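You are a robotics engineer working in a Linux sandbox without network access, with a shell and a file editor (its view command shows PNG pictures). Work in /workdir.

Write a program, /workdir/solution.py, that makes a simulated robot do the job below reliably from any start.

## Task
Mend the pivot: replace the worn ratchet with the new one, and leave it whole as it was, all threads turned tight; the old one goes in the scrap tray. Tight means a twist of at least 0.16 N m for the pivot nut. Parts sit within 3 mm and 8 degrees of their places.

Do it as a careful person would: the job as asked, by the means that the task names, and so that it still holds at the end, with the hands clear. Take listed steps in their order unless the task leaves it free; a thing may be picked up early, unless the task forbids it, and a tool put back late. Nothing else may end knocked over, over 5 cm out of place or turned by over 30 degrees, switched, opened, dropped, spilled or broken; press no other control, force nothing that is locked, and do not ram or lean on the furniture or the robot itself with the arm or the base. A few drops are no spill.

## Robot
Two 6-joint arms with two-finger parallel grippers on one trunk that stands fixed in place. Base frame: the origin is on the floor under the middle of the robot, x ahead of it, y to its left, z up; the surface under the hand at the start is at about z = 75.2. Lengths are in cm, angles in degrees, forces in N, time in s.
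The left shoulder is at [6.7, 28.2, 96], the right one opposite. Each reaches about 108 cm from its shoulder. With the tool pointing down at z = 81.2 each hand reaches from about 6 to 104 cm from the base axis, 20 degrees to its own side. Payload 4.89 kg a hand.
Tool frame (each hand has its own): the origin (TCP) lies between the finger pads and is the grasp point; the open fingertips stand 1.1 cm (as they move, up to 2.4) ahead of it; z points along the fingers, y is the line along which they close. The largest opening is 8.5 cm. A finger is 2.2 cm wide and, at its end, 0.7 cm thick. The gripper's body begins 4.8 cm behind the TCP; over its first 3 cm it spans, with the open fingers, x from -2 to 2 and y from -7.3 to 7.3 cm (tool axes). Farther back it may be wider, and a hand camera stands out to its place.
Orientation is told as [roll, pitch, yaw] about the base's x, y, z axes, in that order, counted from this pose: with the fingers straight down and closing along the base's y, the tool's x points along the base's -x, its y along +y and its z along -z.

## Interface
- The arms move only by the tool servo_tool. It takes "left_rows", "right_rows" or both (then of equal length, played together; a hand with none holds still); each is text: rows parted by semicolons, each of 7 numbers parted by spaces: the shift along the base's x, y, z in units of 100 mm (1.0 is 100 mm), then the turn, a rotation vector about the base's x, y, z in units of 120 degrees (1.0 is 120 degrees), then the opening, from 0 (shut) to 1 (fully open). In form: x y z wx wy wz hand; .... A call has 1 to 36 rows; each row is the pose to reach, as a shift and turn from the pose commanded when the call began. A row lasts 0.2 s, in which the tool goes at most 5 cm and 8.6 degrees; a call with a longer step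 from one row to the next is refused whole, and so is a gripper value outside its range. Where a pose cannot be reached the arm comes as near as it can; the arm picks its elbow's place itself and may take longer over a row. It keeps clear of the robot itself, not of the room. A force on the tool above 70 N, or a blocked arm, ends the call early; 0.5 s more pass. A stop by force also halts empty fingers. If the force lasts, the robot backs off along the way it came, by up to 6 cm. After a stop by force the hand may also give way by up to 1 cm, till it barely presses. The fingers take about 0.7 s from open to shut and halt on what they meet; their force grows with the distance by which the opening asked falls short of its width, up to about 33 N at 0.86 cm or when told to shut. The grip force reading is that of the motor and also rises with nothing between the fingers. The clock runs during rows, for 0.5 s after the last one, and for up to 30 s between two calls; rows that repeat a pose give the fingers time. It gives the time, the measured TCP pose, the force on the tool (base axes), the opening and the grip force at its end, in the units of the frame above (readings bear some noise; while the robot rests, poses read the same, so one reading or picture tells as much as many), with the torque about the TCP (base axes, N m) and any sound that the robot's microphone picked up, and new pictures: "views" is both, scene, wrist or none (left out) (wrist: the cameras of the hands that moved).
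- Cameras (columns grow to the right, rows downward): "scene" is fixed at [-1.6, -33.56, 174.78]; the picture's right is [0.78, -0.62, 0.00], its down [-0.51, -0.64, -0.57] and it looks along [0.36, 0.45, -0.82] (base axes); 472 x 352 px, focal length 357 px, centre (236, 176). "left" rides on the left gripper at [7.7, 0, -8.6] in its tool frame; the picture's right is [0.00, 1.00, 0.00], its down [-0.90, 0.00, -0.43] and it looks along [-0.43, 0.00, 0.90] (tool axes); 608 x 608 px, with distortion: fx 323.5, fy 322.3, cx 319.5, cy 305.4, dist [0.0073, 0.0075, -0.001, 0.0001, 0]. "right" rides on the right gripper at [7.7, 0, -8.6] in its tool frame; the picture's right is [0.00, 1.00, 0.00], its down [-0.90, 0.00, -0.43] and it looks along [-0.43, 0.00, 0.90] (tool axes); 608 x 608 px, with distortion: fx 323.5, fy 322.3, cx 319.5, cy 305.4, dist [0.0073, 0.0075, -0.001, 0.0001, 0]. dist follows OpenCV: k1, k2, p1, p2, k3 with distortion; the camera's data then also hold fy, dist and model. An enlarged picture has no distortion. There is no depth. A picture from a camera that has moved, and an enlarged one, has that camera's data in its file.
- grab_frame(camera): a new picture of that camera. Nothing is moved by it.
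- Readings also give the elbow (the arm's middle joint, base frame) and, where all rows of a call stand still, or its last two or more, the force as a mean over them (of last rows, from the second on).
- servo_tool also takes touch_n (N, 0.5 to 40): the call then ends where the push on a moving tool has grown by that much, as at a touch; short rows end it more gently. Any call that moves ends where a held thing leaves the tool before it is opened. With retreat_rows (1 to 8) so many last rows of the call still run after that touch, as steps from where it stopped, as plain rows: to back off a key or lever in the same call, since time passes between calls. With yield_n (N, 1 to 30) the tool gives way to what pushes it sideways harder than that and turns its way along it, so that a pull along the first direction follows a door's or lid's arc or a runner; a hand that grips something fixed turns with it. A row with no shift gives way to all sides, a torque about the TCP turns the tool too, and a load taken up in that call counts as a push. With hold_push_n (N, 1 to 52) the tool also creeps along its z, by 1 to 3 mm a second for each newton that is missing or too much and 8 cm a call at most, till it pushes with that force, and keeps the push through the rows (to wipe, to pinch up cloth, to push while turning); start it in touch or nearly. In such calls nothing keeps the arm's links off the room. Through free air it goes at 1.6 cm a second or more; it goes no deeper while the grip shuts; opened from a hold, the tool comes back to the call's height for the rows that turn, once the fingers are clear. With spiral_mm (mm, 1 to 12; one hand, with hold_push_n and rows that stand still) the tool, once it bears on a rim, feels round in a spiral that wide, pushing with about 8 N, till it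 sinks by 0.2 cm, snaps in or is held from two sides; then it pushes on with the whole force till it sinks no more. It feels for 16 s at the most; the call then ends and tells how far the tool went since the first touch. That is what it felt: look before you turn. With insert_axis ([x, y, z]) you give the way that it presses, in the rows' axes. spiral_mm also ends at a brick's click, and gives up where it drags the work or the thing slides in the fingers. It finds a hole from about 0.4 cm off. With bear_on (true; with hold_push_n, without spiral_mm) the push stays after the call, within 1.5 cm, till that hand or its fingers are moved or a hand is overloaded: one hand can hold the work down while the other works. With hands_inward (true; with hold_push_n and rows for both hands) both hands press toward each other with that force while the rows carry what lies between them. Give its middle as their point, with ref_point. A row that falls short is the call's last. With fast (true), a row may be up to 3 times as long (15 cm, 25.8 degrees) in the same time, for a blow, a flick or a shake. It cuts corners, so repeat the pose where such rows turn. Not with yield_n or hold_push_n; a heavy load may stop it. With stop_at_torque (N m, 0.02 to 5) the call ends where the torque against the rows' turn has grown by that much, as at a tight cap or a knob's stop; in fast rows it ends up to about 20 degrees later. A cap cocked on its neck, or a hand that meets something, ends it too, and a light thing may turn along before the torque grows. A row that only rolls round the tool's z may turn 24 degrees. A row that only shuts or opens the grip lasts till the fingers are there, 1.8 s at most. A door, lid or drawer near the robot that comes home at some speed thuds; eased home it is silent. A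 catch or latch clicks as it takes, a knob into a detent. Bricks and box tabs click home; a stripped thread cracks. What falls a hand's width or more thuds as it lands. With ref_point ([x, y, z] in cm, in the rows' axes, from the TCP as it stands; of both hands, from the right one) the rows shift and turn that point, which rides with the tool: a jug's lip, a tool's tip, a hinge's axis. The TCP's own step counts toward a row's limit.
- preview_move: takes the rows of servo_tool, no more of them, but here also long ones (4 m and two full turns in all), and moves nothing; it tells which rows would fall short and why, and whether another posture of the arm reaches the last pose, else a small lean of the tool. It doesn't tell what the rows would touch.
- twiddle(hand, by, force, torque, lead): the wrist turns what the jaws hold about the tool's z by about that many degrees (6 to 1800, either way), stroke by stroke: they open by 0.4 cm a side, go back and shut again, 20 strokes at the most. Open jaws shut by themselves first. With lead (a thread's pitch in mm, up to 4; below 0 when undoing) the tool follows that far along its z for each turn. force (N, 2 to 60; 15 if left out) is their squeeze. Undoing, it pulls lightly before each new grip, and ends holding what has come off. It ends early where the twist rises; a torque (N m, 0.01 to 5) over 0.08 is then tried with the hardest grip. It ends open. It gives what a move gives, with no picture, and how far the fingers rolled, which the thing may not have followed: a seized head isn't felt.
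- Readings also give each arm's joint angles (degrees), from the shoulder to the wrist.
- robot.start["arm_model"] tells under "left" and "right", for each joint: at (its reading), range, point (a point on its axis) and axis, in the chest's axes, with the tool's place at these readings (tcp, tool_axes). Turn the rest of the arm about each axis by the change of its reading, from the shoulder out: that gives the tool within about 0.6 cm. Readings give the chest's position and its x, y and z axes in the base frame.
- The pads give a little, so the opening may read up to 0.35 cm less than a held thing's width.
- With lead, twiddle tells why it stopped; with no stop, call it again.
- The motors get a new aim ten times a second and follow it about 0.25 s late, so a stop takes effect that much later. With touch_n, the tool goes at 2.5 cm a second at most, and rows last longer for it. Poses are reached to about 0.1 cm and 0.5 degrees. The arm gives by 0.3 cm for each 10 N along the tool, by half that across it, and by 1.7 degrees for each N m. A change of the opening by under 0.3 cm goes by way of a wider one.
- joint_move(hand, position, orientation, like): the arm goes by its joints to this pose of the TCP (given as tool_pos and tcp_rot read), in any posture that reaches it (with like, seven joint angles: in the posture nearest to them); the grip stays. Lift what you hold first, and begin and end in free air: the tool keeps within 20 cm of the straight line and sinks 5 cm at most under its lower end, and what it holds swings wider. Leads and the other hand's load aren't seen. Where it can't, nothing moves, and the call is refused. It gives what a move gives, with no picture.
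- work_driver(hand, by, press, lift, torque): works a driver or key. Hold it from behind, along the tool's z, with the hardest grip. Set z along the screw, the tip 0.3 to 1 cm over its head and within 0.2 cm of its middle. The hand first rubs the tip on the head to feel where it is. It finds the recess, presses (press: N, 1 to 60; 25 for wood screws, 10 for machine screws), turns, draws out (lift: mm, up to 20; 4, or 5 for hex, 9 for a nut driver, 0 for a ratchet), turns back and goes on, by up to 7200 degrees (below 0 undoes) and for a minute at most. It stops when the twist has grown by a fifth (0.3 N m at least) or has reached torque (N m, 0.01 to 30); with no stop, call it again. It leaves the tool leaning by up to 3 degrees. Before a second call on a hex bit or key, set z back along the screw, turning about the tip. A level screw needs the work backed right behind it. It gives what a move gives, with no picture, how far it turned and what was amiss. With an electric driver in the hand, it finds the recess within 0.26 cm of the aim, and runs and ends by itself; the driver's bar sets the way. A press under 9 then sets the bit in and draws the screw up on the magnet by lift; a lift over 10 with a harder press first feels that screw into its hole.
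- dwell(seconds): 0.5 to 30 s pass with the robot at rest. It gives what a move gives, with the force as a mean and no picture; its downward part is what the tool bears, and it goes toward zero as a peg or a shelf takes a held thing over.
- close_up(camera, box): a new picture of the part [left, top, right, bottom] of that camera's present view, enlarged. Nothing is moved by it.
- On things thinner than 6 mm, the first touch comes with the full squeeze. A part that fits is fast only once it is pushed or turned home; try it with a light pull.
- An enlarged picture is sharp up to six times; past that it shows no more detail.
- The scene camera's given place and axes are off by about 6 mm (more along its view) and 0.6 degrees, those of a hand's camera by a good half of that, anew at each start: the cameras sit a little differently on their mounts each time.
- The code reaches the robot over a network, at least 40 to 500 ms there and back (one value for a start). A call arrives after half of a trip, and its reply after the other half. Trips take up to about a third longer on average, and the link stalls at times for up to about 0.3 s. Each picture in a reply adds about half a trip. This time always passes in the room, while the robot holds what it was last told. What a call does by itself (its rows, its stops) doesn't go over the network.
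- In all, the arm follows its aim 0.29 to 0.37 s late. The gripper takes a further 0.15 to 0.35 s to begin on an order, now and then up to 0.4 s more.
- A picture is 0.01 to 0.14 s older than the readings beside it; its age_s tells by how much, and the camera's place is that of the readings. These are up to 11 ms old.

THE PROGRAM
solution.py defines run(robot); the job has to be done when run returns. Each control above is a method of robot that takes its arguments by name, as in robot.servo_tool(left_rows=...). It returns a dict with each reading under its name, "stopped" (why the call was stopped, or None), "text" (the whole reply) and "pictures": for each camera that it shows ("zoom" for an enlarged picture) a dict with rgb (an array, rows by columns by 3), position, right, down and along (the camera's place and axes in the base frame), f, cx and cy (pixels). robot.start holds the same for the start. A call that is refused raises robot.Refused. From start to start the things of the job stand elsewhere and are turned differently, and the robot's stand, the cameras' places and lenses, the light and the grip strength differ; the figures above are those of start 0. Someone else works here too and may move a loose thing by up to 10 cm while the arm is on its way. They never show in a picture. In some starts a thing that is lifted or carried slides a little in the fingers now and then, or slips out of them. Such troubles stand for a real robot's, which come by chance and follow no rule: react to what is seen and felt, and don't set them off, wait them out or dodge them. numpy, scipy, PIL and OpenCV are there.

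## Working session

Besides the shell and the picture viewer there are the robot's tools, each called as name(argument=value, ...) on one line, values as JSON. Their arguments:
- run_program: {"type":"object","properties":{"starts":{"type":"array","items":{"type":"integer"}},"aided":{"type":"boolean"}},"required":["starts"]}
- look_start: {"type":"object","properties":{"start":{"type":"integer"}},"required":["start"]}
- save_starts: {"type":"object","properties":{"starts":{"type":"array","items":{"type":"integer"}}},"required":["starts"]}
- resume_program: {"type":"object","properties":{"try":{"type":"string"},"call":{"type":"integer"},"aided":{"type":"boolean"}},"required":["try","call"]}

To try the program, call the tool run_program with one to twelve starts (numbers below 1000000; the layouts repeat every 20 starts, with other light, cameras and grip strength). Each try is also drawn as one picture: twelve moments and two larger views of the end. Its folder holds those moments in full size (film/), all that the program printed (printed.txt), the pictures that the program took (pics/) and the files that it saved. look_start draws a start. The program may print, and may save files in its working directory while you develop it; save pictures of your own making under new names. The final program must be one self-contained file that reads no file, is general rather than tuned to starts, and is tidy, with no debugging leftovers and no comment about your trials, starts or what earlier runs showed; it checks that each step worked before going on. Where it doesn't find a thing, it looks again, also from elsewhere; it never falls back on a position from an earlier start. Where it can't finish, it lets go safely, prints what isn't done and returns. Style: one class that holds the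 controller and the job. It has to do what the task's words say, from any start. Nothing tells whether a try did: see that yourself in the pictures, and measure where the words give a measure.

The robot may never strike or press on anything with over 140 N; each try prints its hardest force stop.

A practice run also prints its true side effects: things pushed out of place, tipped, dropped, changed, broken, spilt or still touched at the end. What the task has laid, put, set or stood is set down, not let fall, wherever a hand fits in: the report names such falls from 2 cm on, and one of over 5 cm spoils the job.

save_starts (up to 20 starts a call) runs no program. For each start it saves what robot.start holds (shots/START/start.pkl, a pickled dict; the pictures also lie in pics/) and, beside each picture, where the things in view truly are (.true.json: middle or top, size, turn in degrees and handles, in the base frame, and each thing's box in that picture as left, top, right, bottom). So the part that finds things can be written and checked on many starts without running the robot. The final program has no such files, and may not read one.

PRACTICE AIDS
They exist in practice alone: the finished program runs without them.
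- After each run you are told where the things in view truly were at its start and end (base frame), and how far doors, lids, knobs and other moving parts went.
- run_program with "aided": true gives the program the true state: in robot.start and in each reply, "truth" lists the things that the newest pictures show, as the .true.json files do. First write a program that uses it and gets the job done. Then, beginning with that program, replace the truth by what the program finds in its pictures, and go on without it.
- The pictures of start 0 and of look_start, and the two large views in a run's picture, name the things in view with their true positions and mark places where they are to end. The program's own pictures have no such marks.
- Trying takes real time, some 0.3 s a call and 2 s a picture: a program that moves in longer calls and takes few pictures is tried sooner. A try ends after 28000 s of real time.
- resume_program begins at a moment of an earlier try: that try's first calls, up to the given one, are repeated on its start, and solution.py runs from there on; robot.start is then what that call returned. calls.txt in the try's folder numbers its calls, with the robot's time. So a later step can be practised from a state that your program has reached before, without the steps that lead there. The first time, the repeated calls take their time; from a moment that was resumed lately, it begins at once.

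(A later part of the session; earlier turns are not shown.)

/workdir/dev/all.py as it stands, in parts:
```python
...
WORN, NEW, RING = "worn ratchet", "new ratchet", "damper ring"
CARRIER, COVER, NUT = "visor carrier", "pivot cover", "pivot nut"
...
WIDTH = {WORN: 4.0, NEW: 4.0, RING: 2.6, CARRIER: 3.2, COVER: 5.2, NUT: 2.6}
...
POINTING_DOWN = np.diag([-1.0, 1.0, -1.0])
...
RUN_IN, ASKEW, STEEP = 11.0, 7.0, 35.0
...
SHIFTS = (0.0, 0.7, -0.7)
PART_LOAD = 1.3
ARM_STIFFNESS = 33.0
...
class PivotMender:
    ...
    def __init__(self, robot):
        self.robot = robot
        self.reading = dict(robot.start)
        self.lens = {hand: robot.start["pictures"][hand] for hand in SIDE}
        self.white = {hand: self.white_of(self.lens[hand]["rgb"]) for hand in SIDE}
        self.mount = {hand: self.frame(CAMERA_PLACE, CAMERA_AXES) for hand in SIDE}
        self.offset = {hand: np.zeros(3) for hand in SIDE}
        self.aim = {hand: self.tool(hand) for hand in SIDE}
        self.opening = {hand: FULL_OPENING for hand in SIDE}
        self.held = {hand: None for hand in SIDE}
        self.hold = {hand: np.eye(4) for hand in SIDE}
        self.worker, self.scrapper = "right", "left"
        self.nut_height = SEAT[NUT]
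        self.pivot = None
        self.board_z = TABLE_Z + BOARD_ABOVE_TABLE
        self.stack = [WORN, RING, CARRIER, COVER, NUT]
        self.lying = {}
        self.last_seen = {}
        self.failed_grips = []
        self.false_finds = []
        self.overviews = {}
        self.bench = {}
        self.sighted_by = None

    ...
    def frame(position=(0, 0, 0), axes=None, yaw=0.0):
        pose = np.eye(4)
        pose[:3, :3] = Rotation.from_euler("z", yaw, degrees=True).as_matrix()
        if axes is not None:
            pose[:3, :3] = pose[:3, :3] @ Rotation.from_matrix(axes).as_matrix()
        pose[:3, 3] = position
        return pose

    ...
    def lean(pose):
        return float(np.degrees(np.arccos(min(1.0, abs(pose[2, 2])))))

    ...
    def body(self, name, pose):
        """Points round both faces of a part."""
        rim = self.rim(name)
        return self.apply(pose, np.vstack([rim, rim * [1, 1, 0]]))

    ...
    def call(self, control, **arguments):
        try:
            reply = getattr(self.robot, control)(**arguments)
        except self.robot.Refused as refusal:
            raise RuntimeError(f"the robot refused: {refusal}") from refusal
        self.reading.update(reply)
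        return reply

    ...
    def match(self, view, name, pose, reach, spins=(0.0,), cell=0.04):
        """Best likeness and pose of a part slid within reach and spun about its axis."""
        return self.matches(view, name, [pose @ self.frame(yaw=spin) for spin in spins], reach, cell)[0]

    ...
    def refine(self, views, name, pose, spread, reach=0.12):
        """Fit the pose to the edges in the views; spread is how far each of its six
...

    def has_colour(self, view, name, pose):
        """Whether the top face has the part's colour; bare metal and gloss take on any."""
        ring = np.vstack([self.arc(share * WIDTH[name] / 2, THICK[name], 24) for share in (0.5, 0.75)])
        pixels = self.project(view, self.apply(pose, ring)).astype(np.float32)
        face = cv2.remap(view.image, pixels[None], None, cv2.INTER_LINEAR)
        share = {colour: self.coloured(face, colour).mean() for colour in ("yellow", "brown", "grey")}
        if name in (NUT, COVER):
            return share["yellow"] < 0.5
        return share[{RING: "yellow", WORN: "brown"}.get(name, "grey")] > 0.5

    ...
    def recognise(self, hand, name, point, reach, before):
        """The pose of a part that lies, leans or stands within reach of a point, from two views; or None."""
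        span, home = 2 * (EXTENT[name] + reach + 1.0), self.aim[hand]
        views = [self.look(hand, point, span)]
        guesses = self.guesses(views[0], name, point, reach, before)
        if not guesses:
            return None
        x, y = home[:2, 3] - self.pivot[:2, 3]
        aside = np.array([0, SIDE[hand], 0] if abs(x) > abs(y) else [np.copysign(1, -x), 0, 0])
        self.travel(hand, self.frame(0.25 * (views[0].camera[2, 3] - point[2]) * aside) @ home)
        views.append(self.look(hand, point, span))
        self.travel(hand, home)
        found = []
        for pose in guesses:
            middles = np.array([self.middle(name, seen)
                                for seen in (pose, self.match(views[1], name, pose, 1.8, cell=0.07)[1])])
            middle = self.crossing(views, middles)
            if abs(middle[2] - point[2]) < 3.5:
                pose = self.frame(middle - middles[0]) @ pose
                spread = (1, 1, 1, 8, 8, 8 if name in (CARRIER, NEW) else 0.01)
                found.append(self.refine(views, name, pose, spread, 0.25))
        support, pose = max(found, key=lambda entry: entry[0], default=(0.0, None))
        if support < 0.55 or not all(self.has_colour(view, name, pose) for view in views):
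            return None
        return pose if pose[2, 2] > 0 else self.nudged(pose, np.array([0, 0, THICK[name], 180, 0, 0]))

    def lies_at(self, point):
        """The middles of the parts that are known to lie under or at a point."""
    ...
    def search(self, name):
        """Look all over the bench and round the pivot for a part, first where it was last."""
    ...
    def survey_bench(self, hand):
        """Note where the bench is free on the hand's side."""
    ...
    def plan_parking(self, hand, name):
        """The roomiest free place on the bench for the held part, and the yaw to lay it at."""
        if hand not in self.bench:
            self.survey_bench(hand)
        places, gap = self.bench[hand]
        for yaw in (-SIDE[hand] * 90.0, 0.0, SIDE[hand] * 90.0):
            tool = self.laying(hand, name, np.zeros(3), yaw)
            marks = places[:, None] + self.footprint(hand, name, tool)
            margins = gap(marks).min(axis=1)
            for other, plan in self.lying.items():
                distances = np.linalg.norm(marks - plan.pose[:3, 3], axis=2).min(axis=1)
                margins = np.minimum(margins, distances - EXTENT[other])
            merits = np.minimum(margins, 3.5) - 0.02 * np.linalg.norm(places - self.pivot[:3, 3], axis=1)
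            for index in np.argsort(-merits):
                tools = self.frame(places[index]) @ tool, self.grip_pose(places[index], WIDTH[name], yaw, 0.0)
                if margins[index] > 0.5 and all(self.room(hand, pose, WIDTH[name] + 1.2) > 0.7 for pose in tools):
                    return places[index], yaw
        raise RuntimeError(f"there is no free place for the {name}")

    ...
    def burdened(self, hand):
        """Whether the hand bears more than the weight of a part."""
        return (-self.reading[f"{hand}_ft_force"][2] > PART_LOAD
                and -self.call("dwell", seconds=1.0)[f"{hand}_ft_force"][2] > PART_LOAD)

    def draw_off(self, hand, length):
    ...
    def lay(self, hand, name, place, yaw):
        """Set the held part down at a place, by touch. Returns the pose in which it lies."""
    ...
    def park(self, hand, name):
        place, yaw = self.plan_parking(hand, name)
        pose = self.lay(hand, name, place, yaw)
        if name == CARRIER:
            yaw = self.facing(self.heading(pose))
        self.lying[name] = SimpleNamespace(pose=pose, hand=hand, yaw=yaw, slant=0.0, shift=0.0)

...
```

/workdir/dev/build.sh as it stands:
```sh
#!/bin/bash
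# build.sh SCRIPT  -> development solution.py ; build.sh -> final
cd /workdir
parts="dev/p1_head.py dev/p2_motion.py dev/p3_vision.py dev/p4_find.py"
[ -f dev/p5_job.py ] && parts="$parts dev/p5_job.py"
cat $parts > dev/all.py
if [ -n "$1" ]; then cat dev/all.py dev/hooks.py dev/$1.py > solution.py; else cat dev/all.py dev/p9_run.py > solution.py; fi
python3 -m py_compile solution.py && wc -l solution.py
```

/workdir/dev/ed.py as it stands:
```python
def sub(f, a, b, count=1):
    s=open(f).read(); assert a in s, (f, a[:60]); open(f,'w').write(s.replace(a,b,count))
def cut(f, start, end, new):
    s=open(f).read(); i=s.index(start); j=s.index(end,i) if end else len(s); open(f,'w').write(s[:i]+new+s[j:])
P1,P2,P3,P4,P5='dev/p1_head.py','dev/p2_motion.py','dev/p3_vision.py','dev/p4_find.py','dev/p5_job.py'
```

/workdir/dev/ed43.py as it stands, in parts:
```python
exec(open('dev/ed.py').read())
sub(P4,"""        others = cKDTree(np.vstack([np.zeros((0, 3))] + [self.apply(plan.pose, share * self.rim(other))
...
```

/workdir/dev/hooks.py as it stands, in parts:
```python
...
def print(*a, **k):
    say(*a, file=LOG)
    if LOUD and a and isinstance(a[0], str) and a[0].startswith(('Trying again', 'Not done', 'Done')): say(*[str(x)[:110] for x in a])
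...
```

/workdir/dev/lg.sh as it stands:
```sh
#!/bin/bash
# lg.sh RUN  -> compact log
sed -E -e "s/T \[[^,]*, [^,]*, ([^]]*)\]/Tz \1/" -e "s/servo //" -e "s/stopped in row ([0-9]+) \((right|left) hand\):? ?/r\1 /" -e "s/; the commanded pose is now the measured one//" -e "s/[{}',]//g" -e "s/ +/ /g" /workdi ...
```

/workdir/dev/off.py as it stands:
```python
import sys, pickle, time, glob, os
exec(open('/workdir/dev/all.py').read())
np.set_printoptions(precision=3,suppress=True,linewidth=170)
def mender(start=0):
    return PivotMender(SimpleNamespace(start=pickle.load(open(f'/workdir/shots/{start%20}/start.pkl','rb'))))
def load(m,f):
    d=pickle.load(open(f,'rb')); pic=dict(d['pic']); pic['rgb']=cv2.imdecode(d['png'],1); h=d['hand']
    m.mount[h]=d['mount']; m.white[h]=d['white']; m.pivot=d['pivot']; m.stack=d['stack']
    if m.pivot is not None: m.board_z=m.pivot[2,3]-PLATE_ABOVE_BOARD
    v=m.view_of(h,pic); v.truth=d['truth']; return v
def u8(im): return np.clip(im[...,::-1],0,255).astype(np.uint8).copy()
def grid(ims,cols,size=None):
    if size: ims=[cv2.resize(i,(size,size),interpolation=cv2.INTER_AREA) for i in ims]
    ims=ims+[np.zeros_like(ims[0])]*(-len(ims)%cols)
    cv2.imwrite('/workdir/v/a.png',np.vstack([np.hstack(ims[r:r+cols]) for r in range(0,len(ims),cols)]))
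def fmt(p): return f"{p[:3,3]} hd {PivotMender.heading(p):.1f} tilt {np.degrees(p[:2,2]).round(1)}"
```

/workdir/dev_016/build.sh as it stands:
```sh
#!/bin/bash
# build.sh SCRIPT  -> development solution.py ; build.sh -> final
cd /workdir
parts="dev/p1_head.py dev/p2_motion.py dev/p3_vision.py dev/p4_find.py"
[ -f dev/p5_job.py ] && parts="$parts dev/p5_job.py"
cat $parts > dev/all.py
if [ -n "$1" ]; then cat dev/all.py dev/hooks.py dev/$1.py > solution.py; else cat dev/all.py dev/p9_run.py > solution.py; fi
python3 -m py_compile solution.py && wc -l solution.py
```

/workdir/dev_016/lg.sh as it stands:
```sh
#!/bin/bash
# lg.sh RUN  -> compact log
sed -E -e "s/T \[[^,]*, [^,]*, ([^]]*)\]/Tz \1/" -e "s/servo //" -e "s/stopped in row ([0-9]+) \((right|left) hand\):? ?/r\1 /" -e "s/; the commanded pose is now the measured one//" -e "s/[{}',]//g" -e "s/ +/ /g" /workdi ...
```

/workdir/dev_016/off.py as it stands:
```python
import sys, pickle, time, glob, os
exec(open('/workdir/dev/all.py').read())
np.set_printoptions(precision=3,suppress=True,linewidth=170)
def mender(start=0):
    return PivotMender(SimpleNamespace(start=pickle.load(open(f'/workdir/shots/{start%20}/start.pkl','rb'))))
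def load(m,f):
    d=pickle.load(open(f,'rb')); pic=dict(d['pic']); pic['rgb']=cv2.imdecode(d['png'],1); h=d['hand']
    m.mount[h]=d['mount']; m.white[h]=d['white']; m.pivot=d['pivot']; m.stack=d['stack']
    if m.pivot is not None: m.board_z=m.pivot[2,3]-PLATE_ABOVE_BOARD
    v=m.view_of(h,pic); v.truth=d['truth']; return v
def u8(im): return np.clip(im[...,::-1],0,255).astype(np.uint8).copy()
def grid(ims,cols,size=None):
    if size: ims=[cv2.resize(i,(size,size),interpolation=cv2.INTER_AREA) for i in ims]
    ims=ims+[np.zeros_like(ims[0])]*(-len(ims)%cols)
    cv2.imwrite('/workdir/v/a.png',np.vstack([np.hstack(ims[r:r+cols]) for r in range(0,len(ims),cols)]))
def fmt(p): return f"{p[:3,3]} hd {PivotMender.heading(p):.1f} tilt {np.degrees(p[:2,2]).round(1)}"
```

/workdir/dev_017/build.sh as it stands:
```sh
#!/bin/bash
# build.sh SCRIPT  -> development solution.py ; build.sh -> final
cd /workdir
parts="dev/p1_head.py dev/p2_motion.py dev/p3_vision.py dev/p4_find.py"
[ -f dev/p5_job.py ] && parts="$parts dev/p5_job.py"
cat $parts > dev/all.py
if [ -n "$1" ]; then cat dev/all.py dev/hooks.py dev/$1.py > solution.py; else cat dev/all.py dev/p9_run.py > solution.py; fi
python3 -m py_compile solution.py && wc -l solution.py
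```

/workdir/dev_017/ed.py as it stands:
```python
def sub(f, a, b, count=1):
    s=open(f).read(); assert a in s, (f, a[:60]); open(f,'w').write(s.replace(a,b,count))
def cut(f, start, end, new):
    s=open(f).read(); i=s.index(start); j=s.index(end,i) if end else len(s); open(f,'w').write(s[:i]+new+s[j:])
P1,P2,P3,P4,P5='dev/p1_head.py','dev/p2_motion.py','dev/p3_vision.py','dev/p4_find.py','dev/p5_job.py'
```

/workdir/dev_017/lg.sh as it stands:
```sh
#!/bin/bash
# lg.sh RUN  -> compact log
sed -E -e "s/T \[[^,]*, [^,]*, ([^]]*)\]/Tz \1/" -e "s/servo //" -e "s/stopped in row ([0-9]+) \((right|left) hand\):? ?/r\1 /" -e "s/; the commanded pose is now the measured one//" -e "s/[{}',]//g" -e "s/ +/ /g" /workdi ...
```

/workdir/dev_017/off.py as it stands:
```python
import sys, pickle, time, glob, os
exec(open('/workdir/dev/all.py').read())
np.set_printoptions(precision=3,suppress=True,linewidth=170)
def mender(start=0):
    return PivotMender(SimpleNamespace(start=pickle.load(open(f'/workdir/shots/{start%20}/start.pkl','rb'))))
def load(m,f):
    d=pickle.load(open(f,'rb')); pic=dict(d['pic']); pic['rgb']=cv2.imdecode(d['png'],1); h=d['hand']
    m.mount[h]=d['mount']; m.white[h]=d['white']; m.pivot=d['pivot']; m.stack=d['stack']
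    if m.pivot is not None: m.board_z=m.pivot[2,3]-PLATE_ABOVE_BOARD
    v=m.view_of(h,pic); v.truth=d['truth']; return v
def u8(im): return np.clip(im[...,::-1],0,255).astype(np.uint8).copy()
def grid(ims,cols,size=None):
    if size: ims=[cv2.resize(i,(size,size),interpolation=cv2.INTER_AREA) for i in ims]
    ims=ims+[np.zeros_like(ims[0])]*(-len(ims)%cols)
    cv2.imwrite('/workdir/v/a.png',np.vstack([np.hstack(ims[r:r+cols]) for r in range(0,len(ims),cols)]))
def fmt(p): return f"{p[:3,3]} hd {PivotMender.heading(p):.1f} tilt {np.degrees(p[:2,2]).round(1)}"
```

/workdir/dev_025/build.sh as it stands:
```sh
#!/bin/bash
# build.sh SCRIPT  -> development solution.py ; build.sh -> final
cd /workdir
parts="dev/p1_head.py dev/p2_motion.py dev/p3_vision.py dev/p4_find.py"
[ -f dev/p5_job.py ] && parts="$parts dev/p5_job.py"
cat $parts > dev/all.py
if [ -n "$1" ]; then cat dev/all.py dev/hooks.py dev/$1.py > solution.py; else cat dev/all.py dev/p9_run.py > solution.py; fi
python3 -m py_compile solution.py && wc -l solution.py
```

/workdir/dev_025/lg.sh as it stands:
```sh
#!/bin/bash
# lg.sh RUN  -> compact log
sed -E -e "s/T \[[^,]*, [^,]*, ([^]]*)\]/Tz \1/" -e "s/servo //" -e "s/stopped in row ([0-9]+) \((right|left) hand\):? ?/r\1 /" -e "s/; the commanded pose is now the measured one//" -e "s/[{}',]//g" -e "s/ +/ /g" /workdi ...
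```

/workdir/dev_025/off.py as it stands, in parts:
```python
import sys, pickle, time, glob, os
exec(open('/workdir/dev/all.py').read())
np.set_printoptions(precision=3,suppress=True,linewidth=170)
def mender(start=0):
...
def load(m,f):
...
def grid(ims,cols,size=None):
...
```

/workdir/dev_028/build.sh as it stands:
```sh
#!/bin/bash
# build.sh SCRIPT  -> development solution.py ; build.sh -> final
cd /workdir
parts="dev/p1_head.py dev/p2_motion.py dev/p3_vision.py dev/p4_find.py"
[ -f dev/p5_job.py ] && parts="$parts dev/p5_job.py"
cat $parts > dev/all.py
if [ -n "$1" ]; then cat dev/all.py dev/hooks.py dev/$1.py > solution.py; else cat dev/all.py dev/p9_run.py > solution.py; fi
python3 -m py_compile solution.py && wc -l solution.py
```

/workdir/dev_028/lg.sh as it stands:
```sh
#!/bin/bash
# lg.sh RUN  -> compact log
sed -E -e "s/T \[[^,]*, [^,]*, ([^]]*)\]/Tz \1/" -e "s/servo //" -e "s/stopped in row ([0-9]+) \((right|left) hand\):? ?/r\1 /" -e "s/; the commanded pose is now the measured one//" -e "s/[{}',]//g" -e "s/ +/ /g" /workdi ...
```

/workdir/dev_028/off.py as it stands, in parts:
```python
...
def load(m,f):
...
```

```bash
cd /workdir; dev/lg.sh 041_start2 200 | sed -n '/^#259 /,$p' | grep -v -E "guesses|see v\[[0-9]+ [0-9]+\].*support 0.[0-4]" | cut -c1-170 | head -48
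```

```text
#259 t=535 l [27.76 -8.76 111.86] [-0.2 0.0 -89.7] F [-0.5 0.5 0.3] Tz 0.01 o 8.5 g 0.2 
 changes v49 v260 [[-10.0 12.0] [-27.0 13.0]]
#262 t=546 l [27.85 2.5 111.77] [-0.2 -0.4 -89.6] F [0.3 0.1 -0.5] Tz -0.01 o 8.5 g 0.0 
#264 t=547 l [27.87 -8.73 111.94] [-0.2 -0.1 -90.1] F [-0.3 0.0 -0.4] Tz 0.01 o 8.5 g 0.1 
#266 t=559 l [36.0 32.04 119.89] [-0.2 0.0 0.0] F [0.4 1.0 0.5] Tz 0.03 o 8.5 g 0.1 
#267 t=562 r [43.76 -46.75 111.91] [-0.1 0.0 90.0] F [-0.2 -0.2 -0.3] Tz -0.03 o 8.5 g 0.1 
 changes v58 v268 [[4.0 -52.0] [13.0 -48.0]]
#270 t=573 r [54.78 -46.69 111.78] [0.0 0.1 89.9] F [0.0 0.7 -0.4] Tz 0.02 o 8.5 g 0.1 
#272 t=574 r [43.9 -46.62 111.77] [-0.3 0.1 89.9] F [-0.2 -0.5 -0.5] Tz 0.01 o 8.5 g 0.0 
#274 t=584 r [55.05 -46.6 111.81] [0.0 0.1 89.9] F [0.0 -0.5 0.5] Tz 0.03 o 8.5 g 0.0 
#276 t=586 r [43.63 -46.69 111.83] [-0.3 0.1 89.9] F [0.1 -0.7 0.4] Tz 0.0 o 8.5 g 0.0 
#277 t=590 r [35.87 -38.6 119.96] [-0.1 -0.1 0.3] F [-0.5 0.1 -0.3] Tz 0.01 o 8.5 g 0.1 
#278 t=593 l [32.92 8.39 111.97] [-0.1 0.3 -90.1] F [0.1 0.7 0.0] Tz 0.01 o 8.5 g 0.0 
 changes v47 v279 [[-9.0 12.0]]
#281 t=604 l [44.11 8.5 112.06] [0.0 -0.1 -90.0] F [-0.5 0.5 -0.7] Tz -0.04 o 8.5 g 0.0 
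#283 t=606 l [32.78 8.45 111.95] [0.3 -0.1 -90.0] F [-0.4 0.9 0.3] Tz -0.01 o 8.5 g 0.1 
 see v[280 282] visor carrier: match 0.74 support 0.79 [37.454 3.448 76.961] hd -74.2 tilt [44.7 6.8] (truth [38.2 2.3 77.1] 106.0 51)
 RECOGNISED visor carrier [37.7 3.5 77.2] lean 52 (truth [38.2 2.3 77.1] 51)
 plan visor carrier [-10.451 14.059 -26.122] left -81 0 0.0
#284 t=609 l [37.68 3.49 111.74] [-0.4 0.0 -81.5] F [-0.1 -0.1 -1.0] Tz -0.02 o 4.61 g 0.1 
#285 t=618 l [37.54 3.44 89.64] [0.1 0.1 -81.5] F [-0.1 -1.6 -0.2] Tz 0.0 o 4.61 g 0.1 touch_n: 8.0 
 see v[286] visor carrier: match 0.81 support 0.83 [37.585 3.44 76.955] hd -74.1 tilt [44.6 6.7] (truth [38.2 2.3 77.1] 106.0 51)
#287 t=622 l [37.78 3.4 82.61] [0.1 0.0 -81.5] F [0.7 0.3 -0.4] Tz 0.03 o 3.71 g 0.0 touch_n: 8.0 
 see v[286 288] visor carrier: match 0.83 support 0.78 [37.593 3.457 76.996] hd -74.2 tilt [44.7 6.7] (truth [38.2 2.3 77.1] 106.0 51)
#289 t=624 l [37.86 3.41 80.25] [0.1 0.0 -81.5] F [-0.1 -0.7 0.0] Tz -0.01 o 3.71 g 0.1 touch_n: 8.0 
#290 t=626 l [37.81 3.44 78.67] [0.1 0.1 -81.5] F [0.1 -0.1 -0.7] Tz -0.03 o 3.71 g 0.0 touch_n: 4.0 
#291 t=632 l [37.81 3.45 78.71] [0.0 0.0 -81.5] F [0.2 0.1 2.0] Tz -0.04 o 1.02 g 40.5 
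#292 t=634 l [37.74 3.5 80.42] [0.1 0.0 -81.5] F [0.7 -0.1 -1.1] Tz 0.01 o 1.02 g 40.7 touch_n: 8.0 
#293 t=641 l [55.76 31.32 111.93] [0.0 0.0 0.3] F [0.6 -0.8 -0.4] Tz 0.02 o 1.02 g 41.2 
#294 t=642 l [55.91 31.37 111.92] [0.0 0.0 0.3] F [-0.2 -0.1 0.7] Tz 0.01 o 1.02 g 41.2 
 parking visor carrier [ 5.61 45.512 -27.25 ] -90.0
#296 t=646 l [52.51 34.88 85.95] [0.0 -0.3 -89.9] F [0.2 -0.7 -1.5] Tz -0.03 o 1.02 g 41.3 
#297 t=647 l [52.5 34.88 85.65] [0.0 -0.3 -89.8] F [-0.1 -0.1 -0.6] Tz 0.01 o 1.02 g 40.7 touch_n: 8.0 
#298 t=649 l [52.54 34.87 85.97] [36.1 0.1 -90.0] F [-0.3 0.0 -0.5] Tz 0.0 o 1.02 g 41.0 
#299 t=651 l [52.52 34.91 82.71] [36.0 0.1 -90.0] F [0.1 -0.1 1.5] Tz -0.03 o 0.97 g 41.1 touch_n: 8.0 STOP r5 touch 
Trying again: the left hand met something on its way down.
#300 t=653 l [48.14 34.85 88.82] [36.1 0.1 -90.0] F [0.5 -0.1 -1.0] Tz 0.0 o 1.0 g 41.7 
#301 t=656 l [48.04 34.82 112.0] [36.1 0.1 -90.0] F [-0.6 0.0 -0.6] Tz -0.01 o 1.0 g 41.0 
 parking visor carrier [ 5.61 45.512 -27.25 ] -90.0
#302 t=658 l [48.02 34.8 112.0] [0.0 -0.2 -89.9] F [-0.1 0.0 -0.4] Tz 0.02 o 1.0 g 40.7 
#303 t=660 l [52.34 34.78 85.85] [0.1 -0.2 -89.9] F [-0.2 -0.4 -0.3] Tz 0.01 o 1.0 g 41.1 
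#304 t=661 l [52.39 34.91 85.68] [0.1 -0.2 -89.9] F [0.2 0.3 -0.7] Tz 0.0 o 1.0 g 41.2 touch_n: 8.0 
#305 t=663 l [52.48 34.89 85.88] [35.9 0.1 -89.9] F [-0.9 -0.1 -1.2] Tz -0.03 o 1.0 g 40.8 
#306 t=665 l [52.47 34.87 82.72] [35.8 0.1 -89.9] F [0.6 -0.5 0.3] Tz 0.02 o 0.98 g 41.2 touch_n: 8.0 STOP r5 touch 
Trying again: the left hand met something on its way down.
#307 t=667 l [48.04 34.75 88.99] [35.9 0.1 -89.9] F [-1.3 0.5 -1.1] Tz -0.01 o 1.04 g 40.6 
#308 t=670 l [47.85 34.83 111.63] [35.9 0.1 -89.9] F [-0.3 0.0 -0.4] Tz 0.04 o 1.04 g 40.7 
 parking visor carrier [ 5.61 45.512 -27.25 ] -90.0
```

```bash
cd /workdir; cat > dev/t32.py <<'E'
exec(open('/workdir/dev/off.py').read())
import re
from multiprocessing import Pool
def nums(s): return np.array([float(x) for x in re.findall(r'-?\d+\.?\d*(?:e-?\d+)?',s)])
cases=[]
for f in sorted(glob.glob('runs/0[34]*_start*/log.txt')+glob.glob('runs/02[789]*_start*/log.txt')):
    L=open(f).read().splitlines(); d=os.path.dirname(f)
    for i,l in enumerate(L):
        if 'RECOGNISED' not in l or 'truth' not in l: continue
        best=None; j=i-1
        while 'see v[' in L[j]:
            g=re.search(r'see v\[(\d+), (\d+)\] (.*?): match \S+ support (\S+) (\[.*?\]) hd (\S+) tilt (\[.*?\])',L[j]); j-=1
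            if g and (best is None or float(g[4])>float(best[4])): best=g
        if best is None: continue
        mid=nums(l.split('lean')[0]); tr=nums(l.split('truth')[1])
        cases.append((d,int(best[1]),int(best[2]),best[3],float(best[4]),nums(best[5]),float(best[6]),nums(best[7]),np.linalg.norm(mid-tr[:3])))
def build(m,c,sign):
    zx,zy=np.radians(c[7]); z=np.array([zx,zy,sign*np.sqrt(max(1e-4,1-zx*zx-zy*zy))]); h=np.radians(c[6]); x=np.array([np.cos(h),np.sin(h),0]); x[2]=-(x@z)/z[2]; x/=np.linalg.norm(x)
    return m.frame(c[5],np.column_stack([x,np.cross(z,x),z]))
def work(c):
    m=mender(0); views=[load(m,f'{c[0]}/v{n:03d}.pkl') for n in c[1:3]]; name=c[3]
    s,p=max((m.refine(views,name,build(m,c,sg),(1,1,1,8,8,8 if name in (CARRIER,NEW) else .01),0.25) for sg in (1,-1)),key=lambda e:e[0])
    return c,s,p
if __name__=='__main__':
    R=Pool(8).map(work,cases); pickle.dump(R,open('v/recog.pkl','wb')); print(len(R),sum(c[8]>1.5 for c,_,_ in R))
E
nproc; time python3 dev/t32.py
```

```text
2
305 16
real	0m36.299s
user	1m3.394s
sys	0m5.416s
```

```bash
cd /workdir; python3 - <<'E'
import re,glob,numpy as np,collections
W=collections.defaultdict(list); D=[]
for f in glob.glob('runs/033_start*/log.txt')+glob.glob('runs/041_start*/log.txt'):
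    step=None
    for l in open(f):
        if l.startswith('====='): step=l.split(':')[1].strip()
        m=re.match(r'#\d+ t=\d+ (\w+) . (\[.*?\]) \[.*?\] F (\[.*?\]) T (\[.*?\]) o (\S+) g (\S+)',l)
        if not m: continue
        F=eval(m[3]); o=float(m[5]); g=float(m[6])
        if m[1]=='dwell' and 'turn it' not in step: D.append((step[-12:],F[2]))
        if '041_start2/' in f and 0.9<o<1.1 and 'STOP' not in l: W['tray'].append(F[2])
        elif 'touch_n' not in l and 'torque' not in l and g>20 and o>2 and eval(m[2])[2]>82 and not 105<eval(m[2])[2]<109.6: W[re.sub('take off the |put on the |put the ','',step)[:9]].append(F[2])
        elif g<1 and 'touch' not in l: W['none'].append(F[2])
for k,v in W.items(): print(k,len(v),round(np.mean(v),2),round(np.std(v),2))
print(D)
E
cat > dev/t33.py <<'E'
exec(open('/workdir/dev/off.py').read())
from multiprocessing import Pool
R=pickle.load(open('v/recog.pkl','rb'))
def work(e):
    c,s,p=e; m=mender(0); views=[load(m,f'{c[0]}/v{n:03d}.pkl') for n in c[1:3]]; name=c[3]
    d=np.cross(p[:3,2],(0,0,1)); d=d/np.linalg.norm(d) if np.linalg.norm(d)>1e-3 else np.array([1.,0,0])
    sh=[m.refine(views,name,m.frame(k*d)@p,(.03,.03,.03,1,1,0.01),0.12)[0] for k in (-1.0,1.0)]
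    low=m.body(name,p)[:,2].min()-m.board_z
    return c[0][5:],c[1],name,round(c[4],2),round(s,2),np.round(sh,2),round(m.lean(p)),round(low,1),round(c[8],1)
if __name__=='__main__':
    O=Pool(2).map(work,R); pickle.dump(O,open('v/recog2.pkl','wb'))
    for o in O:
        if o[-1]>1.5: print('FALSE',*o)
    T=[o for o in O if o[-1]<=1.5]
    for o in sorted(T,key=lambda o:o[3]-max(o[5]))[:14]: print('true',*o)
    print(sorted(o[7] for o in T)[:8]); print(sorted(o[3] for o in T)[:20])
E
python3 dev/t33.py
```

```text
none 4187 -0.01 0.51
pivot nut 26 -0.17 0.43
pivot cov 74 -0.09 0.57
visor car 96 -0.15 0.46
damper ri 99 -0.02 0.52
worn ratc 29 -0.15 0.58
new ratch 51 -0.05 0.45
nut and t 94 -0.15 0.46
tray 63 -0.54 0.58
[(' new ratchet', -0.4)]
FALSE 030_start5 521 new ratchet 0.56 0.56 [0.48 0.39] 81 -2.6 93.9
FALSE 030_start5 563 new ratchet 0.58 0.58 [0.06 0.06] 6 -1.0 87.1
FALSE 030_start5 691 new ratchet 0.58 0.58 [0.11 0.09] 5 -1.1 87.1
FALSE 030_start5 858 new ratchet 0.56 0.56 [0.09 0.11] 10 -1.1 87.1
FALSE 030_start5 891 new ratchet 0.58 0.57 [0.11 0.1 ] 11 -1.2 87.1
FALSE 030_start5 935 new ratchet 0.71 0.74 [0.71 0.73] 81 6.1 113.6
FALSE 041_start5 551 pivot nut 0.63 0.64 [0.56 0.63] 87 4.3 12.2
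FALSE 041_start5 561 pivot nut 0.59 0.64 [0.58 0.6 ] 87 4.3 22.0
FALSE 041_start5 673 pivot nut 0.66 0.66 [0.66 0.58] 69 0.9 11.2
FALSE 041_start5 743 pivot nut 0.64 0.65 [0.58 0.68] 69 2.0 24.2
FALSE 041_start5 873 pivot nut 0.61 0.61 [0.6  0.53] 63 -3.0 24.8
FALSE 041_start5 930 pivot nut 0.65 0.67 [0.71 0.6 ] 51 -7.4 6.8
FALSE 041_start5 945 pivot nut 0.6 0.62 [0.6  0.56] 88 4.6 10.2
FALSE 041_start5 955 pivot nut 0.68 0.69 [0.6 0.7] 87 4.1 21.8
FALSE 041_start5 986 pivot nut 0.56 0.56 [0.27 0.45] 85 -1.6 17.9
FALSE 041_start52 522 pivot nut 0.6 0.69 [0.69 0.66] 74 -5.4 23.1
true 041_start52 651 pivot nut 0.69 0.69 [0.42 0.27] 89 -0.1 0.1
true 041_start3 206 new ratchet 0.8 0.86 [0.4  0.52] 90 0.1 0.3
true 041_start3 221 new ratchet 0.79 0.8 [0.4 0.5] 90 -0.1 0.1
true 041_start52 853 pivot nut 0.66 0.66 [0.37 0.29] 89 -0.1 0.1
true 041_start52 953 pivot nut 0.68 0.69 [0.39 0.28] 89 -0.1 0.1
true 041_start52 212 pivot nut 0.7 0.7 [0.4  0.28] 89 -0.0 0.1
true 041_start52 303 pivot nut 0.69 0.69 [0.39 0.29] 89 -0.1 0.1
true 041_start3 461 pivot nut 0.61 0.61 [0.31 0.29] 90 -0.0 0.1
true 041_start52 539 pivot nut 0.67 0.67 [0.37 0.29] 89 -0.2 0.2
true 041_start52 120 pivot nut 0.7 0.7 [0.39 0.29] 89 -0.1 0.1
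true 041_start52 742 pivot nut 0.69 0.69 [0.38 0.29] 89 -0.2 0.2
true 041_start4 423 new ratchet 0.78 0.78 [0.47 0.45] 90 -0.7 0.1
true 041_start52 386 pivot nut 0.68 0.69 [0.36 0.31] 89 -0.2 0.2
true 041_start3 237 new ratchet 0.82 0.84 [0.41 0.49] 90 -0.1 0.1
[np.float64(-1.2), np.float64(-1.2), np.float64(-1.1), np.float64(-1.1), np.float64(-1.0), np.float64(-1.0), np.float64(-1.0), np.float64(-1.0)]
[0.56, 0.56, 0.59, 0.59, 0.59, 0.6, 0.6, 0.6, 0.6, 0.6, 0.61, 0.62, 0.62, 0.62, 0.62, 0.62, 0.62, 0.63, 0.63, 0.63]
```

```bash
cd /workdir; dev/lg.sh 041_start10 200 | sed -n '/^#240 /,$p' | grep -E "Trying|RECOG|plan |DROP|STOP|g [1-9][0-9]" | cut -c1-150 | head -52;  dev/lg.sh 041_start52 200 | sed -n '/^#109 /,$p' | grep -E "Trying|plan |DROP|STOP|g [1-9][0-9]" | cut -c1-150 | head -40; ls runs/041_start10/o*.jpg | tr '\n' ' ' | sed 's/runs\/041_start10\///g'; echo; ls runs/041_start52/o*.jpg | head -30| tr '\n' ' ' | sed 's/runs\/041_start52\///g'
```

```text
DROP damper ring from [ 5. -38. -17.]
Trying again: let go of the damper ring on purpose.
 RECOGNISED damper ring [ 53.9 -38.2 75.9] lean 35 (truth [53.9 -38.3 75.9] 146)
 plan damper ring [ 5.902 -42.802 -27.372] right 68 -30 0.7
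#252 t=552 r [55.23 -35.27 81.36] [0.1 29.8 67.9] F [0.2 4.1 1.5] Tz 0.09 o 3.72 g 0.1 touch_n: 8.0 STOP r7 touch 
Trying again: the right hand met something on its way down.
 RECOGNISED damper ring [ 53.9 -38.2 75.8] lean 34 (truth [53.9 -38.3 75.9] 146)
 plan damper ring [ 5.903 -42.797 -27.514] right -105 30 -0.7
Trying again: the damper ring is not where it was.
 RECOGNISED damper ring [ 53.9 -38.2 75.8] lean 34 (truth [53.9 -38.3 75.9] 146)
 plan damper ring [ 5.928 -42.791 -27.526] right 68 0 0.7
#283 t=615 r [54.17 -37.69 81.27] [0.0 0.2 68.2] F [0.2 -0.2 0.8] Tz 0.0 o 3.8 g 0.1 touch_n: 8.0 STOP r11 touch 
Trying again: a finger met something beside the damper ring.
 RECOGNISED damper ring [ 53.9 -38.2 75.9] lean 34 (truth [53.9 -38.3 75.9] 146)
 plan damper ring [ 5.901 -42.813 -27.412] right 68 -36 -0.7
#296 t=645 r [54.7 -36.02 80.9] [0.2 35.8 67.9] F [1.3 2.4 2.2] Tz -0.04 o 3.72 g 0.2 touch_n: 8.0 STOP r2 touch 
Trying again: a finger met something beside the damper ring.
 RECOGNISED damper ring [ 53.9 -38.2 76. ] lean 35 (truth [53.9 -38.3 75.9] 146)
 plan damper ring [ 5.906 -42.796 -27.311] right -22 0 0.0
#308 t=668 r [54.03 -38.25 82.67] [0.1 0.0 -21.9] F [0.9 0.3 2.8] Tz 0.06 o 3.64 g 0.0 touch_n: 8.0 STOP r8 touch 
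Trying again: the right hand met something on its way down.
 RECOGNISED damper ring [ 53.8 -38. 75.3] lean 3 (truth [53.8 -38.1 75.3] 180)
 plan damper ring [ 5.919 -42.494 -28.089] right 105 0 0.0
Trying again: the damper ring is not where it was.
 RECOGNISED damper ring [ 53.8 -38. 75.4] lean 1 (truth [53.8 -38.1 75.3] 180)
 RECOGNISED damper ring [ 53.9 -38. 75.4] lean 1 (truth [53.8 -38.1 75.3] 180)
 RECOGNISED damper ring [ 53.8 -38. 75.3] lean 0 (truth [53.8 -38.1 75.3] 180)
Trying again: the damper ring is nowhere to be seen.
 RECOGNISED damper ring [ 53.8 -38. 75.4] lean 6 (truth [53.8 -38.1 75.3] 180)
 plan damper ring [ 5.903 -42.475 -28.007] right 30 0 0.0
#462 t=864 r [53.9 -38.13 81.25] [-0.2 0.1 30.3] F [-0.5 0.5 1.0] Tz 0.0 o 3.82 g 0.0 touch_n: 8.0 STOP r11 touch 
Trying again: a finger met something beside the damper ring.
 RECOGNISED damper ring [ 53.8 -38. 75.5] lean 2 (truth [53.8 -38.1 75.3] 180)
 plan damper ring [ 5.892 -42.52 -27.876] right 0 0 0.0
#479 t=895 r [53.86 -38.11 77.66] [0.1 0.0 0.2] F [-0.1 1.5 0.9] Tz -0.03 o 3.73 g 0.2 touch_n: 4.0 STOP r8 touch 
#480 t=901 r [53.89 -37.86 78.01] [0.1 -0.4 0.3] F [0.5 9.3 9.6] Tz 0.01 o 1.31 g 40.4 
Trying again: the fingers did not close on the damper ring.
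 RECOGNISED damper ring [ 53.9 -38.8 75.3] lean 2 (truth [53.9 -38.9 75.3] 180)
 plan damper ring [ 5.979 -43.26 -28.063] right -45 0 0.0
Trying again: the damper ring is not where it was.
 RECOGNISED damper ring [ 53.9 -38.8 75.3] lean 2 (truth [53.9 -38.9 75.3] 180)
 plan damper ring [ 5.95 -43.269 -28.055] right 0 -36 0.0
#511 t=967 r [54.86 -38.74 77.86] [-0.2 35.9 0.0] F [-0.1 0.8 1.5] Tz -0.02 o 3.81 g 0.5 touch_n: 4.0 STOP r9 touch 
#512 t=973 r [54.93 -38.67 78.17] [-0.5 35.9 -0.4] F [2.9 2.7 7.7] Tz -0.03 o 1.34 g 40.7 
DROP pivot nut from [ 6. -19. -5.]
Trying again: let go of the pivot nut on purpose.
 plan pivot nut [ 13.753 -4.524 -26.085] right 104 30 0.0
#129 t=278 r [61.9 -7.64 82.34] [-0.3 -29.9 104.6] F [1.1 -2.0 -0.7] Tz 0.11 o 3.74 g 0.0 touch_n: 8.0 STOP r2 touch 
Trying again: a finger met something beside the pivot nut.
 plan pivot nut [ 13.755 -4.606 -25.977] right 104 30 -0.7
#222 t=427 r [61.71 -6.95 80.06] [0.1 -30.2 104.0] F [0.6 -0.8 0.0] Tz -0.01 o 3.64 g 0.1 touch_n: 4.0 STOP r2 touch 
Trying again: a finger met something beside the pivot nut.
 plan pivot nut [ 13.756 -4.564 -26.033] right 104 36 0.7
#310 t=568 r [61.84 -7.34 82.33] [-0.3 -36.1 104.2] F [1.3 -0.3 -1.6] Tz 0.08 o 3.71 g 0.0 touch_n: 8.0 STOP r7 touch 
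Trying again: the right hand met something on its way down.
 plan pivot nut [ 13.812 -4.398 -26.209] right 104 30 -0.7
#396 t=706 r [61.74 -6.79 79.79] [-0.1 -30.1 104.4] F [0.6 -1.2 -2.2] Tz 0.12 o 3.72 g 0.2 touch_n: 4.0 STOP r5 touch 
Trying again: a finger met something beside the pivot nut.
 plan pivot nut [ 13.745 -4.641 -25.964] right 104 36 0.7
#501 t=866 r [61.81 -7.14 81.9] [0.0 -36.2 104.4] F [0.0 -0.7 0.1] Tz 0.02 o 3.67 g 0.1 touch_n: 8.0 STOP r8 touch 
Trying again: the right hand met something on its way down.
 plan pivot nut [ -0.834 -21.893 -23.741] right 90 0 -0.7
Trying again: the pivot nut is not where it was.
 plan pivot nut [ 13.769 -4.458 -26.194] right 89 36 -0.7
#546 t=944 r [61.12 -9.71 83.27] [0.3 -36.3 89.4] F [1.4 -1.9 0.7] Tz 0.17 o 3.17 g 0.2 touch_n: 8.0 STOP r7 touch 
Trying again: the right hand met something on its way down.
 plan pivot nut [ 13.744 -4.511 -26.083] right 104 36 0.7
#658 t=1108 r [61.82 -7.4 82.5] [0.1 -36.1 103.9] F [0.8 -0.7 -0.3] Tz 0.04 o 3.74 g 0.0 touch_n: 8.0 STOP r7 touch 
Trying again: the right hand met something on its way down.
 plan pivot nut [ 13.79 -4.419 -26.176] right 104 30 -0.7
#752 t=1254 r [61.73 -6.81 79.81] [0.3 -30.2 103.9] F [0.8 0.5 -1.2] Tz 0.04 o 3.7 g 0.0 touch_n: 4.0 STOP r3 touch 
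Trying again: a finger met something beside the pivot nut.
 plan pivot nut [ 13.76 -4.575 -26.081] right 89 36 -0.7
#860 t=1414 r [61.09 -9.99 83.69] [0.0 -36.1 88.8] F [1.5 -0.1 -0.8] Tz 0.06 o 3.1 g 0.1 touch_n: 8.0 STOP r6 touch 
Trying again: the right hand met something on its way down.
 plan pivot nut [ 13.753 -4.52 -26.088] right 104 36 0.7
#962 t=1571 r [61.71 -6.76 81.1] [0.0 -36.3 104.2] F [1.5 -0.9 -0.8] Tz 0.07 o 3.72 g 0.0 touch_n: 8.0 STOP r4 touch 
o007.jpg o009.jpg o011.jpg o013.jpg o015.jpg o017.jpg o019.jpg o025.jpg o027.jpg o029.jpg o031.jpg o033.jpg o035.jpg o037.jpg o069.jpg o074.jpg o113.jpg o118.jpg o129.jpg o134.jpg o145.jpg o150.jpg o161.jpg o167.jpg o176.jpg o182.jpg o188.jpg o190.jpg o204.jpg o210.jpg o213.jpg o215.jpg o222.jpg o228.jpg o230.jpg o233.jpg o235.jpg o247.jpg o251.jpg o260.jpg o265.jpg o274.jpg o278.jpg o280.jpg o282.jpg o289.jpg o293.jpg o295.jpg o303.jpg o307.jpg o315.jpg o318.jpg o321.jpg o328.jpg o339.jpg o357.jpg o421.jpg o451.jpg o454.jpg o457.jpg o459.jpg o461.jpg o469.jpg o472.jpg o475.jpg o477.jpg o488.jpg o491.jpg o494.jpg o501.jpg o504.jpg o507.jpg o509.jpg 
o007.jpg o009.jpg o011.jpg o013.jpg o015.jpg o017.jpg o019.jpg o025.jpg o027.jpg o029.jpg o031.jpg o033.jpg o035.jpg o037.jpg o069.jpg o074.jpg o116.jpg o122.jpg o126.jpg o128.jpg o136.jpg o140.jpg o144.jpg o161.jpg o168.jpg o183.jpg o187.jpg o214.jpg o218.jpg o220.jpg 
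```

```bash
cd /workdir; cat > solution.py <<'E'
def run(robot):
    for s in (1, 3, 6):
        print(s, [(r['left_ft_force'][2], r['right_ft_force'][2]) for r in (robot.dwell(seconds=s) for _ in range(8))])
E
```

```text
(no output)
```

resume_program(try="035_start53", call=106)

```text
start 53: the program ran to its end; ended at 313 s after 24 calls; force stops 0; side effects: pivot nut is still touched; picture: runs/042_start53/film.png
truly, at the start (base frame, cm): new ratchet middle [31.0, -19.0, 76.9], turned -90.0 degrees; visor carrier middle [47.9, 0.6, 104.7], turned -90.0 degrees; pivot cover middle [47.9, -0.6, 105.4], turned -90.0 degrees; pawl middle [47.9, -3.6, 103.6], turned -90.0 degrees; pivot nut middle [47.9, -0.5, 106.3], turned -90.0 degrees; worn ratchet middle [47.9, -0.6, 103.4], turned -90.0 degrees; scrap tray top [32.1, 14.8, 76.2], turned -90.0 degrees; green helmet middle [48.2, -0.8, 91.9], turned -90.0 degrees
truly, at the end (base frame, cm): new ratchet middle [31.0, -19.0, 76.9], turned -90.0 degrees; visor carrier middle [47.9, 0.6, 104.7], turned -90.0 degrees; pivot cover middle [47.9, -0.6, 105.4], turned -90.0 degrees; pawl middle [47.9, -3.6, 103.6], turned -90.0 degrees; pivot nut middle [47.9, -0.6, 108.2], turned -146.0 degrees; worn ratchet middle [47.9, -0.6, 103.4], turned -90.0 degrees; scrap tray top [32.1, 14.8, 76.2], turned -90.0 degrees; green helmet middle [48.2, -0.8, 91.9], turned -90.0 degrees; cradle board middle [45.0, -1.0, 77.6], turned -90.0 degrees; pivot leaflet middle [74.5, -1.0, 89.0], turned -90.0 degrees; scrap tray middle [32.1, 14.8, 77.2], turned -90.0 degrees; green cloth middle [35.8, 33.4, 76.9]
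1 [(-0.3, -0.5), (-0.3, 0.2), (-0.5, -0.4), (-0.4, -0.2), (-0.1, 0.0), (0.0, -0.2), (0.6, 0.1), (0.0, -0.1)]
3 [(-0.4, -0.9), (0.3, 0.3), (0.5, 0.1), (-0.3, -0.6), (-0.2, 0.4), (0.0, -0.4), (0.6, 0.3), (0.9, -0.3)]
6 [(-0.2, -0.2), (0.4, 0.4), (-0.2, -0.2), (0.1, -0.5), (0.6, -0.8), (-0.6, -0.1), (-0.9, -1.1), (0.3, -0.2)]
```

```bash
cd /workdir; dev/build.sh
```

```text
1647 solution.py
```

```bash
cd /workdir; cat > dev/ed44.py <<'E'
exec(open('dev/ed.py').read())
sub(P5,'''        """Whether the hand bears more than the weight of a part."""
        return (-self.reading[f"{hand}_ft_force"][2] > PART_LOAD
                and -self.call("dwell", seconds=1.0)[f"{hand}_ft_force"][2] > PART_LOAD)
''','''        """Whether the hand bears more than a part. Where the load or the opening is odd, it is weighed."""
        excess = self.reading[f"{hand}_opening"] - WIDTH[self.held[hand]]
        if -self.reading[f"{hand}_ft_force"][2] < PART_LOAD + 1.0 and -0.45 < excess < 0.12:
            return False
        return -np.mean([self.call("dwell", seconds=0.5)[f"{hand}_ft_force"][2] for _ in range(36)]) > PART_LOAD
''')
sub(P1,"PART_LOAD = 1.3","PART_LOAD = 0.36")
sub(P4,'''        if support < 0.55 or not all(self.has_colour(view, name, pose) for view in views):
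            return None
''','''        if support < 0.55 or not all(self.has_colour(view, name, pose) for view in views):
            return None
        if self.lean(pose) > STEEP and self.support_beside(views, name, pose) > 0.75 * support:
            return None
''')
sub(P3,'''    def has_colour(self''','''    def support_beside(self, views, name, pose):
        """How well a leaning part fits 1 cm to either side. Mere straight edges fit there just as well."""
        level = np.cross(pose[:3, 2], (0, 0, 1))
        poses = [self.frame(side * level / np.linalg.norm(level)) @ pose for side in (-1, 1)]
        return max(self.refine(views, name, beside, (0.03, 0.03, 0.03, 1, 1, 0.01))[0] for beside in poses)

    def has_colour(self''')
E
python3 dev/ed44.py; dev/build.sh; awk 'length>120' solution.py; python3 - <<'E'
import re,glob,numpy as np,collections
W=collections.defaultdict(list)
for f in glob.glob('/workdir/runs/033_start*/log.txt'):
    step=None
    for l in open(f):
        if l.startswith('====='): step=l.split(':')[1].strip()
        m=re.match(r'#\d+ t=\d+ (\w+) . (\[.*?\]) \[.*?\] F (\[.*?\]) T (\[.*?\]) o (\S+) g (\S+)',l)
        if m and float(m[6])>20 and float(m[5])>1 and "'touch_n': 8.0" in l: W[step].append(float(m[5]))
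for k,v in W.items(): print(k,len(v),np.percentile(v,[0,10,50,90,100]).round(2))
E
```

```text
1657 solution.py
take off the pivot nut 24 [2.38 2.39 2.4  2.41 2.41]
take off the pivot cover 23 [5.15 5.18 5.2  5.21 5.21]
take off the visor carrier 23 [3.13 3.18 3.2  3.22 3.22]
take off the damper ring 23 [2.45 2.57 2.59 2.61 2.62]
put the worn ratchet in the scrap tray 23 [3.94 3.99 4.   4.01 4.02]
put on the new ratchet 11 [3.97 3.98 4.   4.02 4.02]
put on the damper ring 12 [2.44 2.52 2.59 2.62 2.62]
put on the visor carrier 11 [3.18 3.18 3.2  3.21 3.22]
put on the pivot cover 11 [4.81 5.11 5.19 5.22 5.22]
put on the nut and turn it tight 12 [2.38 2.38 2.4  2.41 2.42]
```

```bash
cd /workdir; cat > dev/ed45.py <<'E'
exec(open('dev/ed.py').read())
sub(P5,'''        pose = self.lay(hand, name, place, yaw)
        if name == CARRIER:
''','''        self.failed_places.append(place)
        pose = self.lay(hand, name, place, yaw)
        self.failed_places.pop()
        if name == CARRIER:
''')
sub(P1,"        self.failed_grips = []\n","        self.failed_grips = []\n        self.failed_places = []\n")
sub(P4,'''            for index in np.argsort(-merits):
''','''            merits -= sum(np.linalg.norm(places - failed, axis=1) < 4.0 for failed in self.failed_places)
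            for index in np.argsort(-merits):
''')
E
python3 dev/ed45.py; dev/build.sh; cat > dev/t34.py <<'E'
exec(open('/workdir/dev/off.py').read())
m=mender(32); v=load(m,'runs/033_start32/v074.pkl'); m.survey=lambda *a:v; m.survey_bench('right')
m.held['right']=NUT; m.hold['right']=m.frame((0,0,2.6),POINTING_DOWN)
for i in range(4):
    p,y=m.plan_parking('right',NUT); print(p-m.pivot[:3,3],y); m.failed_places.append(p)
R=pickle.load(open('v/recog.pkl','rb'))
for c,s,p in R:
    if m.lean(p)>80 and c[0].endswith('start5'):
        views=[load(m,f'{c[0]}/v{n:03d}.pkl') for n in c[1:3]]; print(round(c[8],1), round(m.support_beside(views,c[3],p)/s,2))
E
python3 dev/t34.py; cp solution.py dev/final_043.py
```

```text
1661 solution.py
[ 14.231 -47.273 -27.25 ] 90.0
[ -0.269 -50.773 -27.25 ] 90.0
[ -5.269 -50.773 -27.25 ] 90.0
[  3.731 -51.273 -27.25 ] 90.0
93.9 0.85
113.6 0.99
12.2 0.99
22.0 0.94
10.2 0.98
21.8 1.01
17.9 0.82
```

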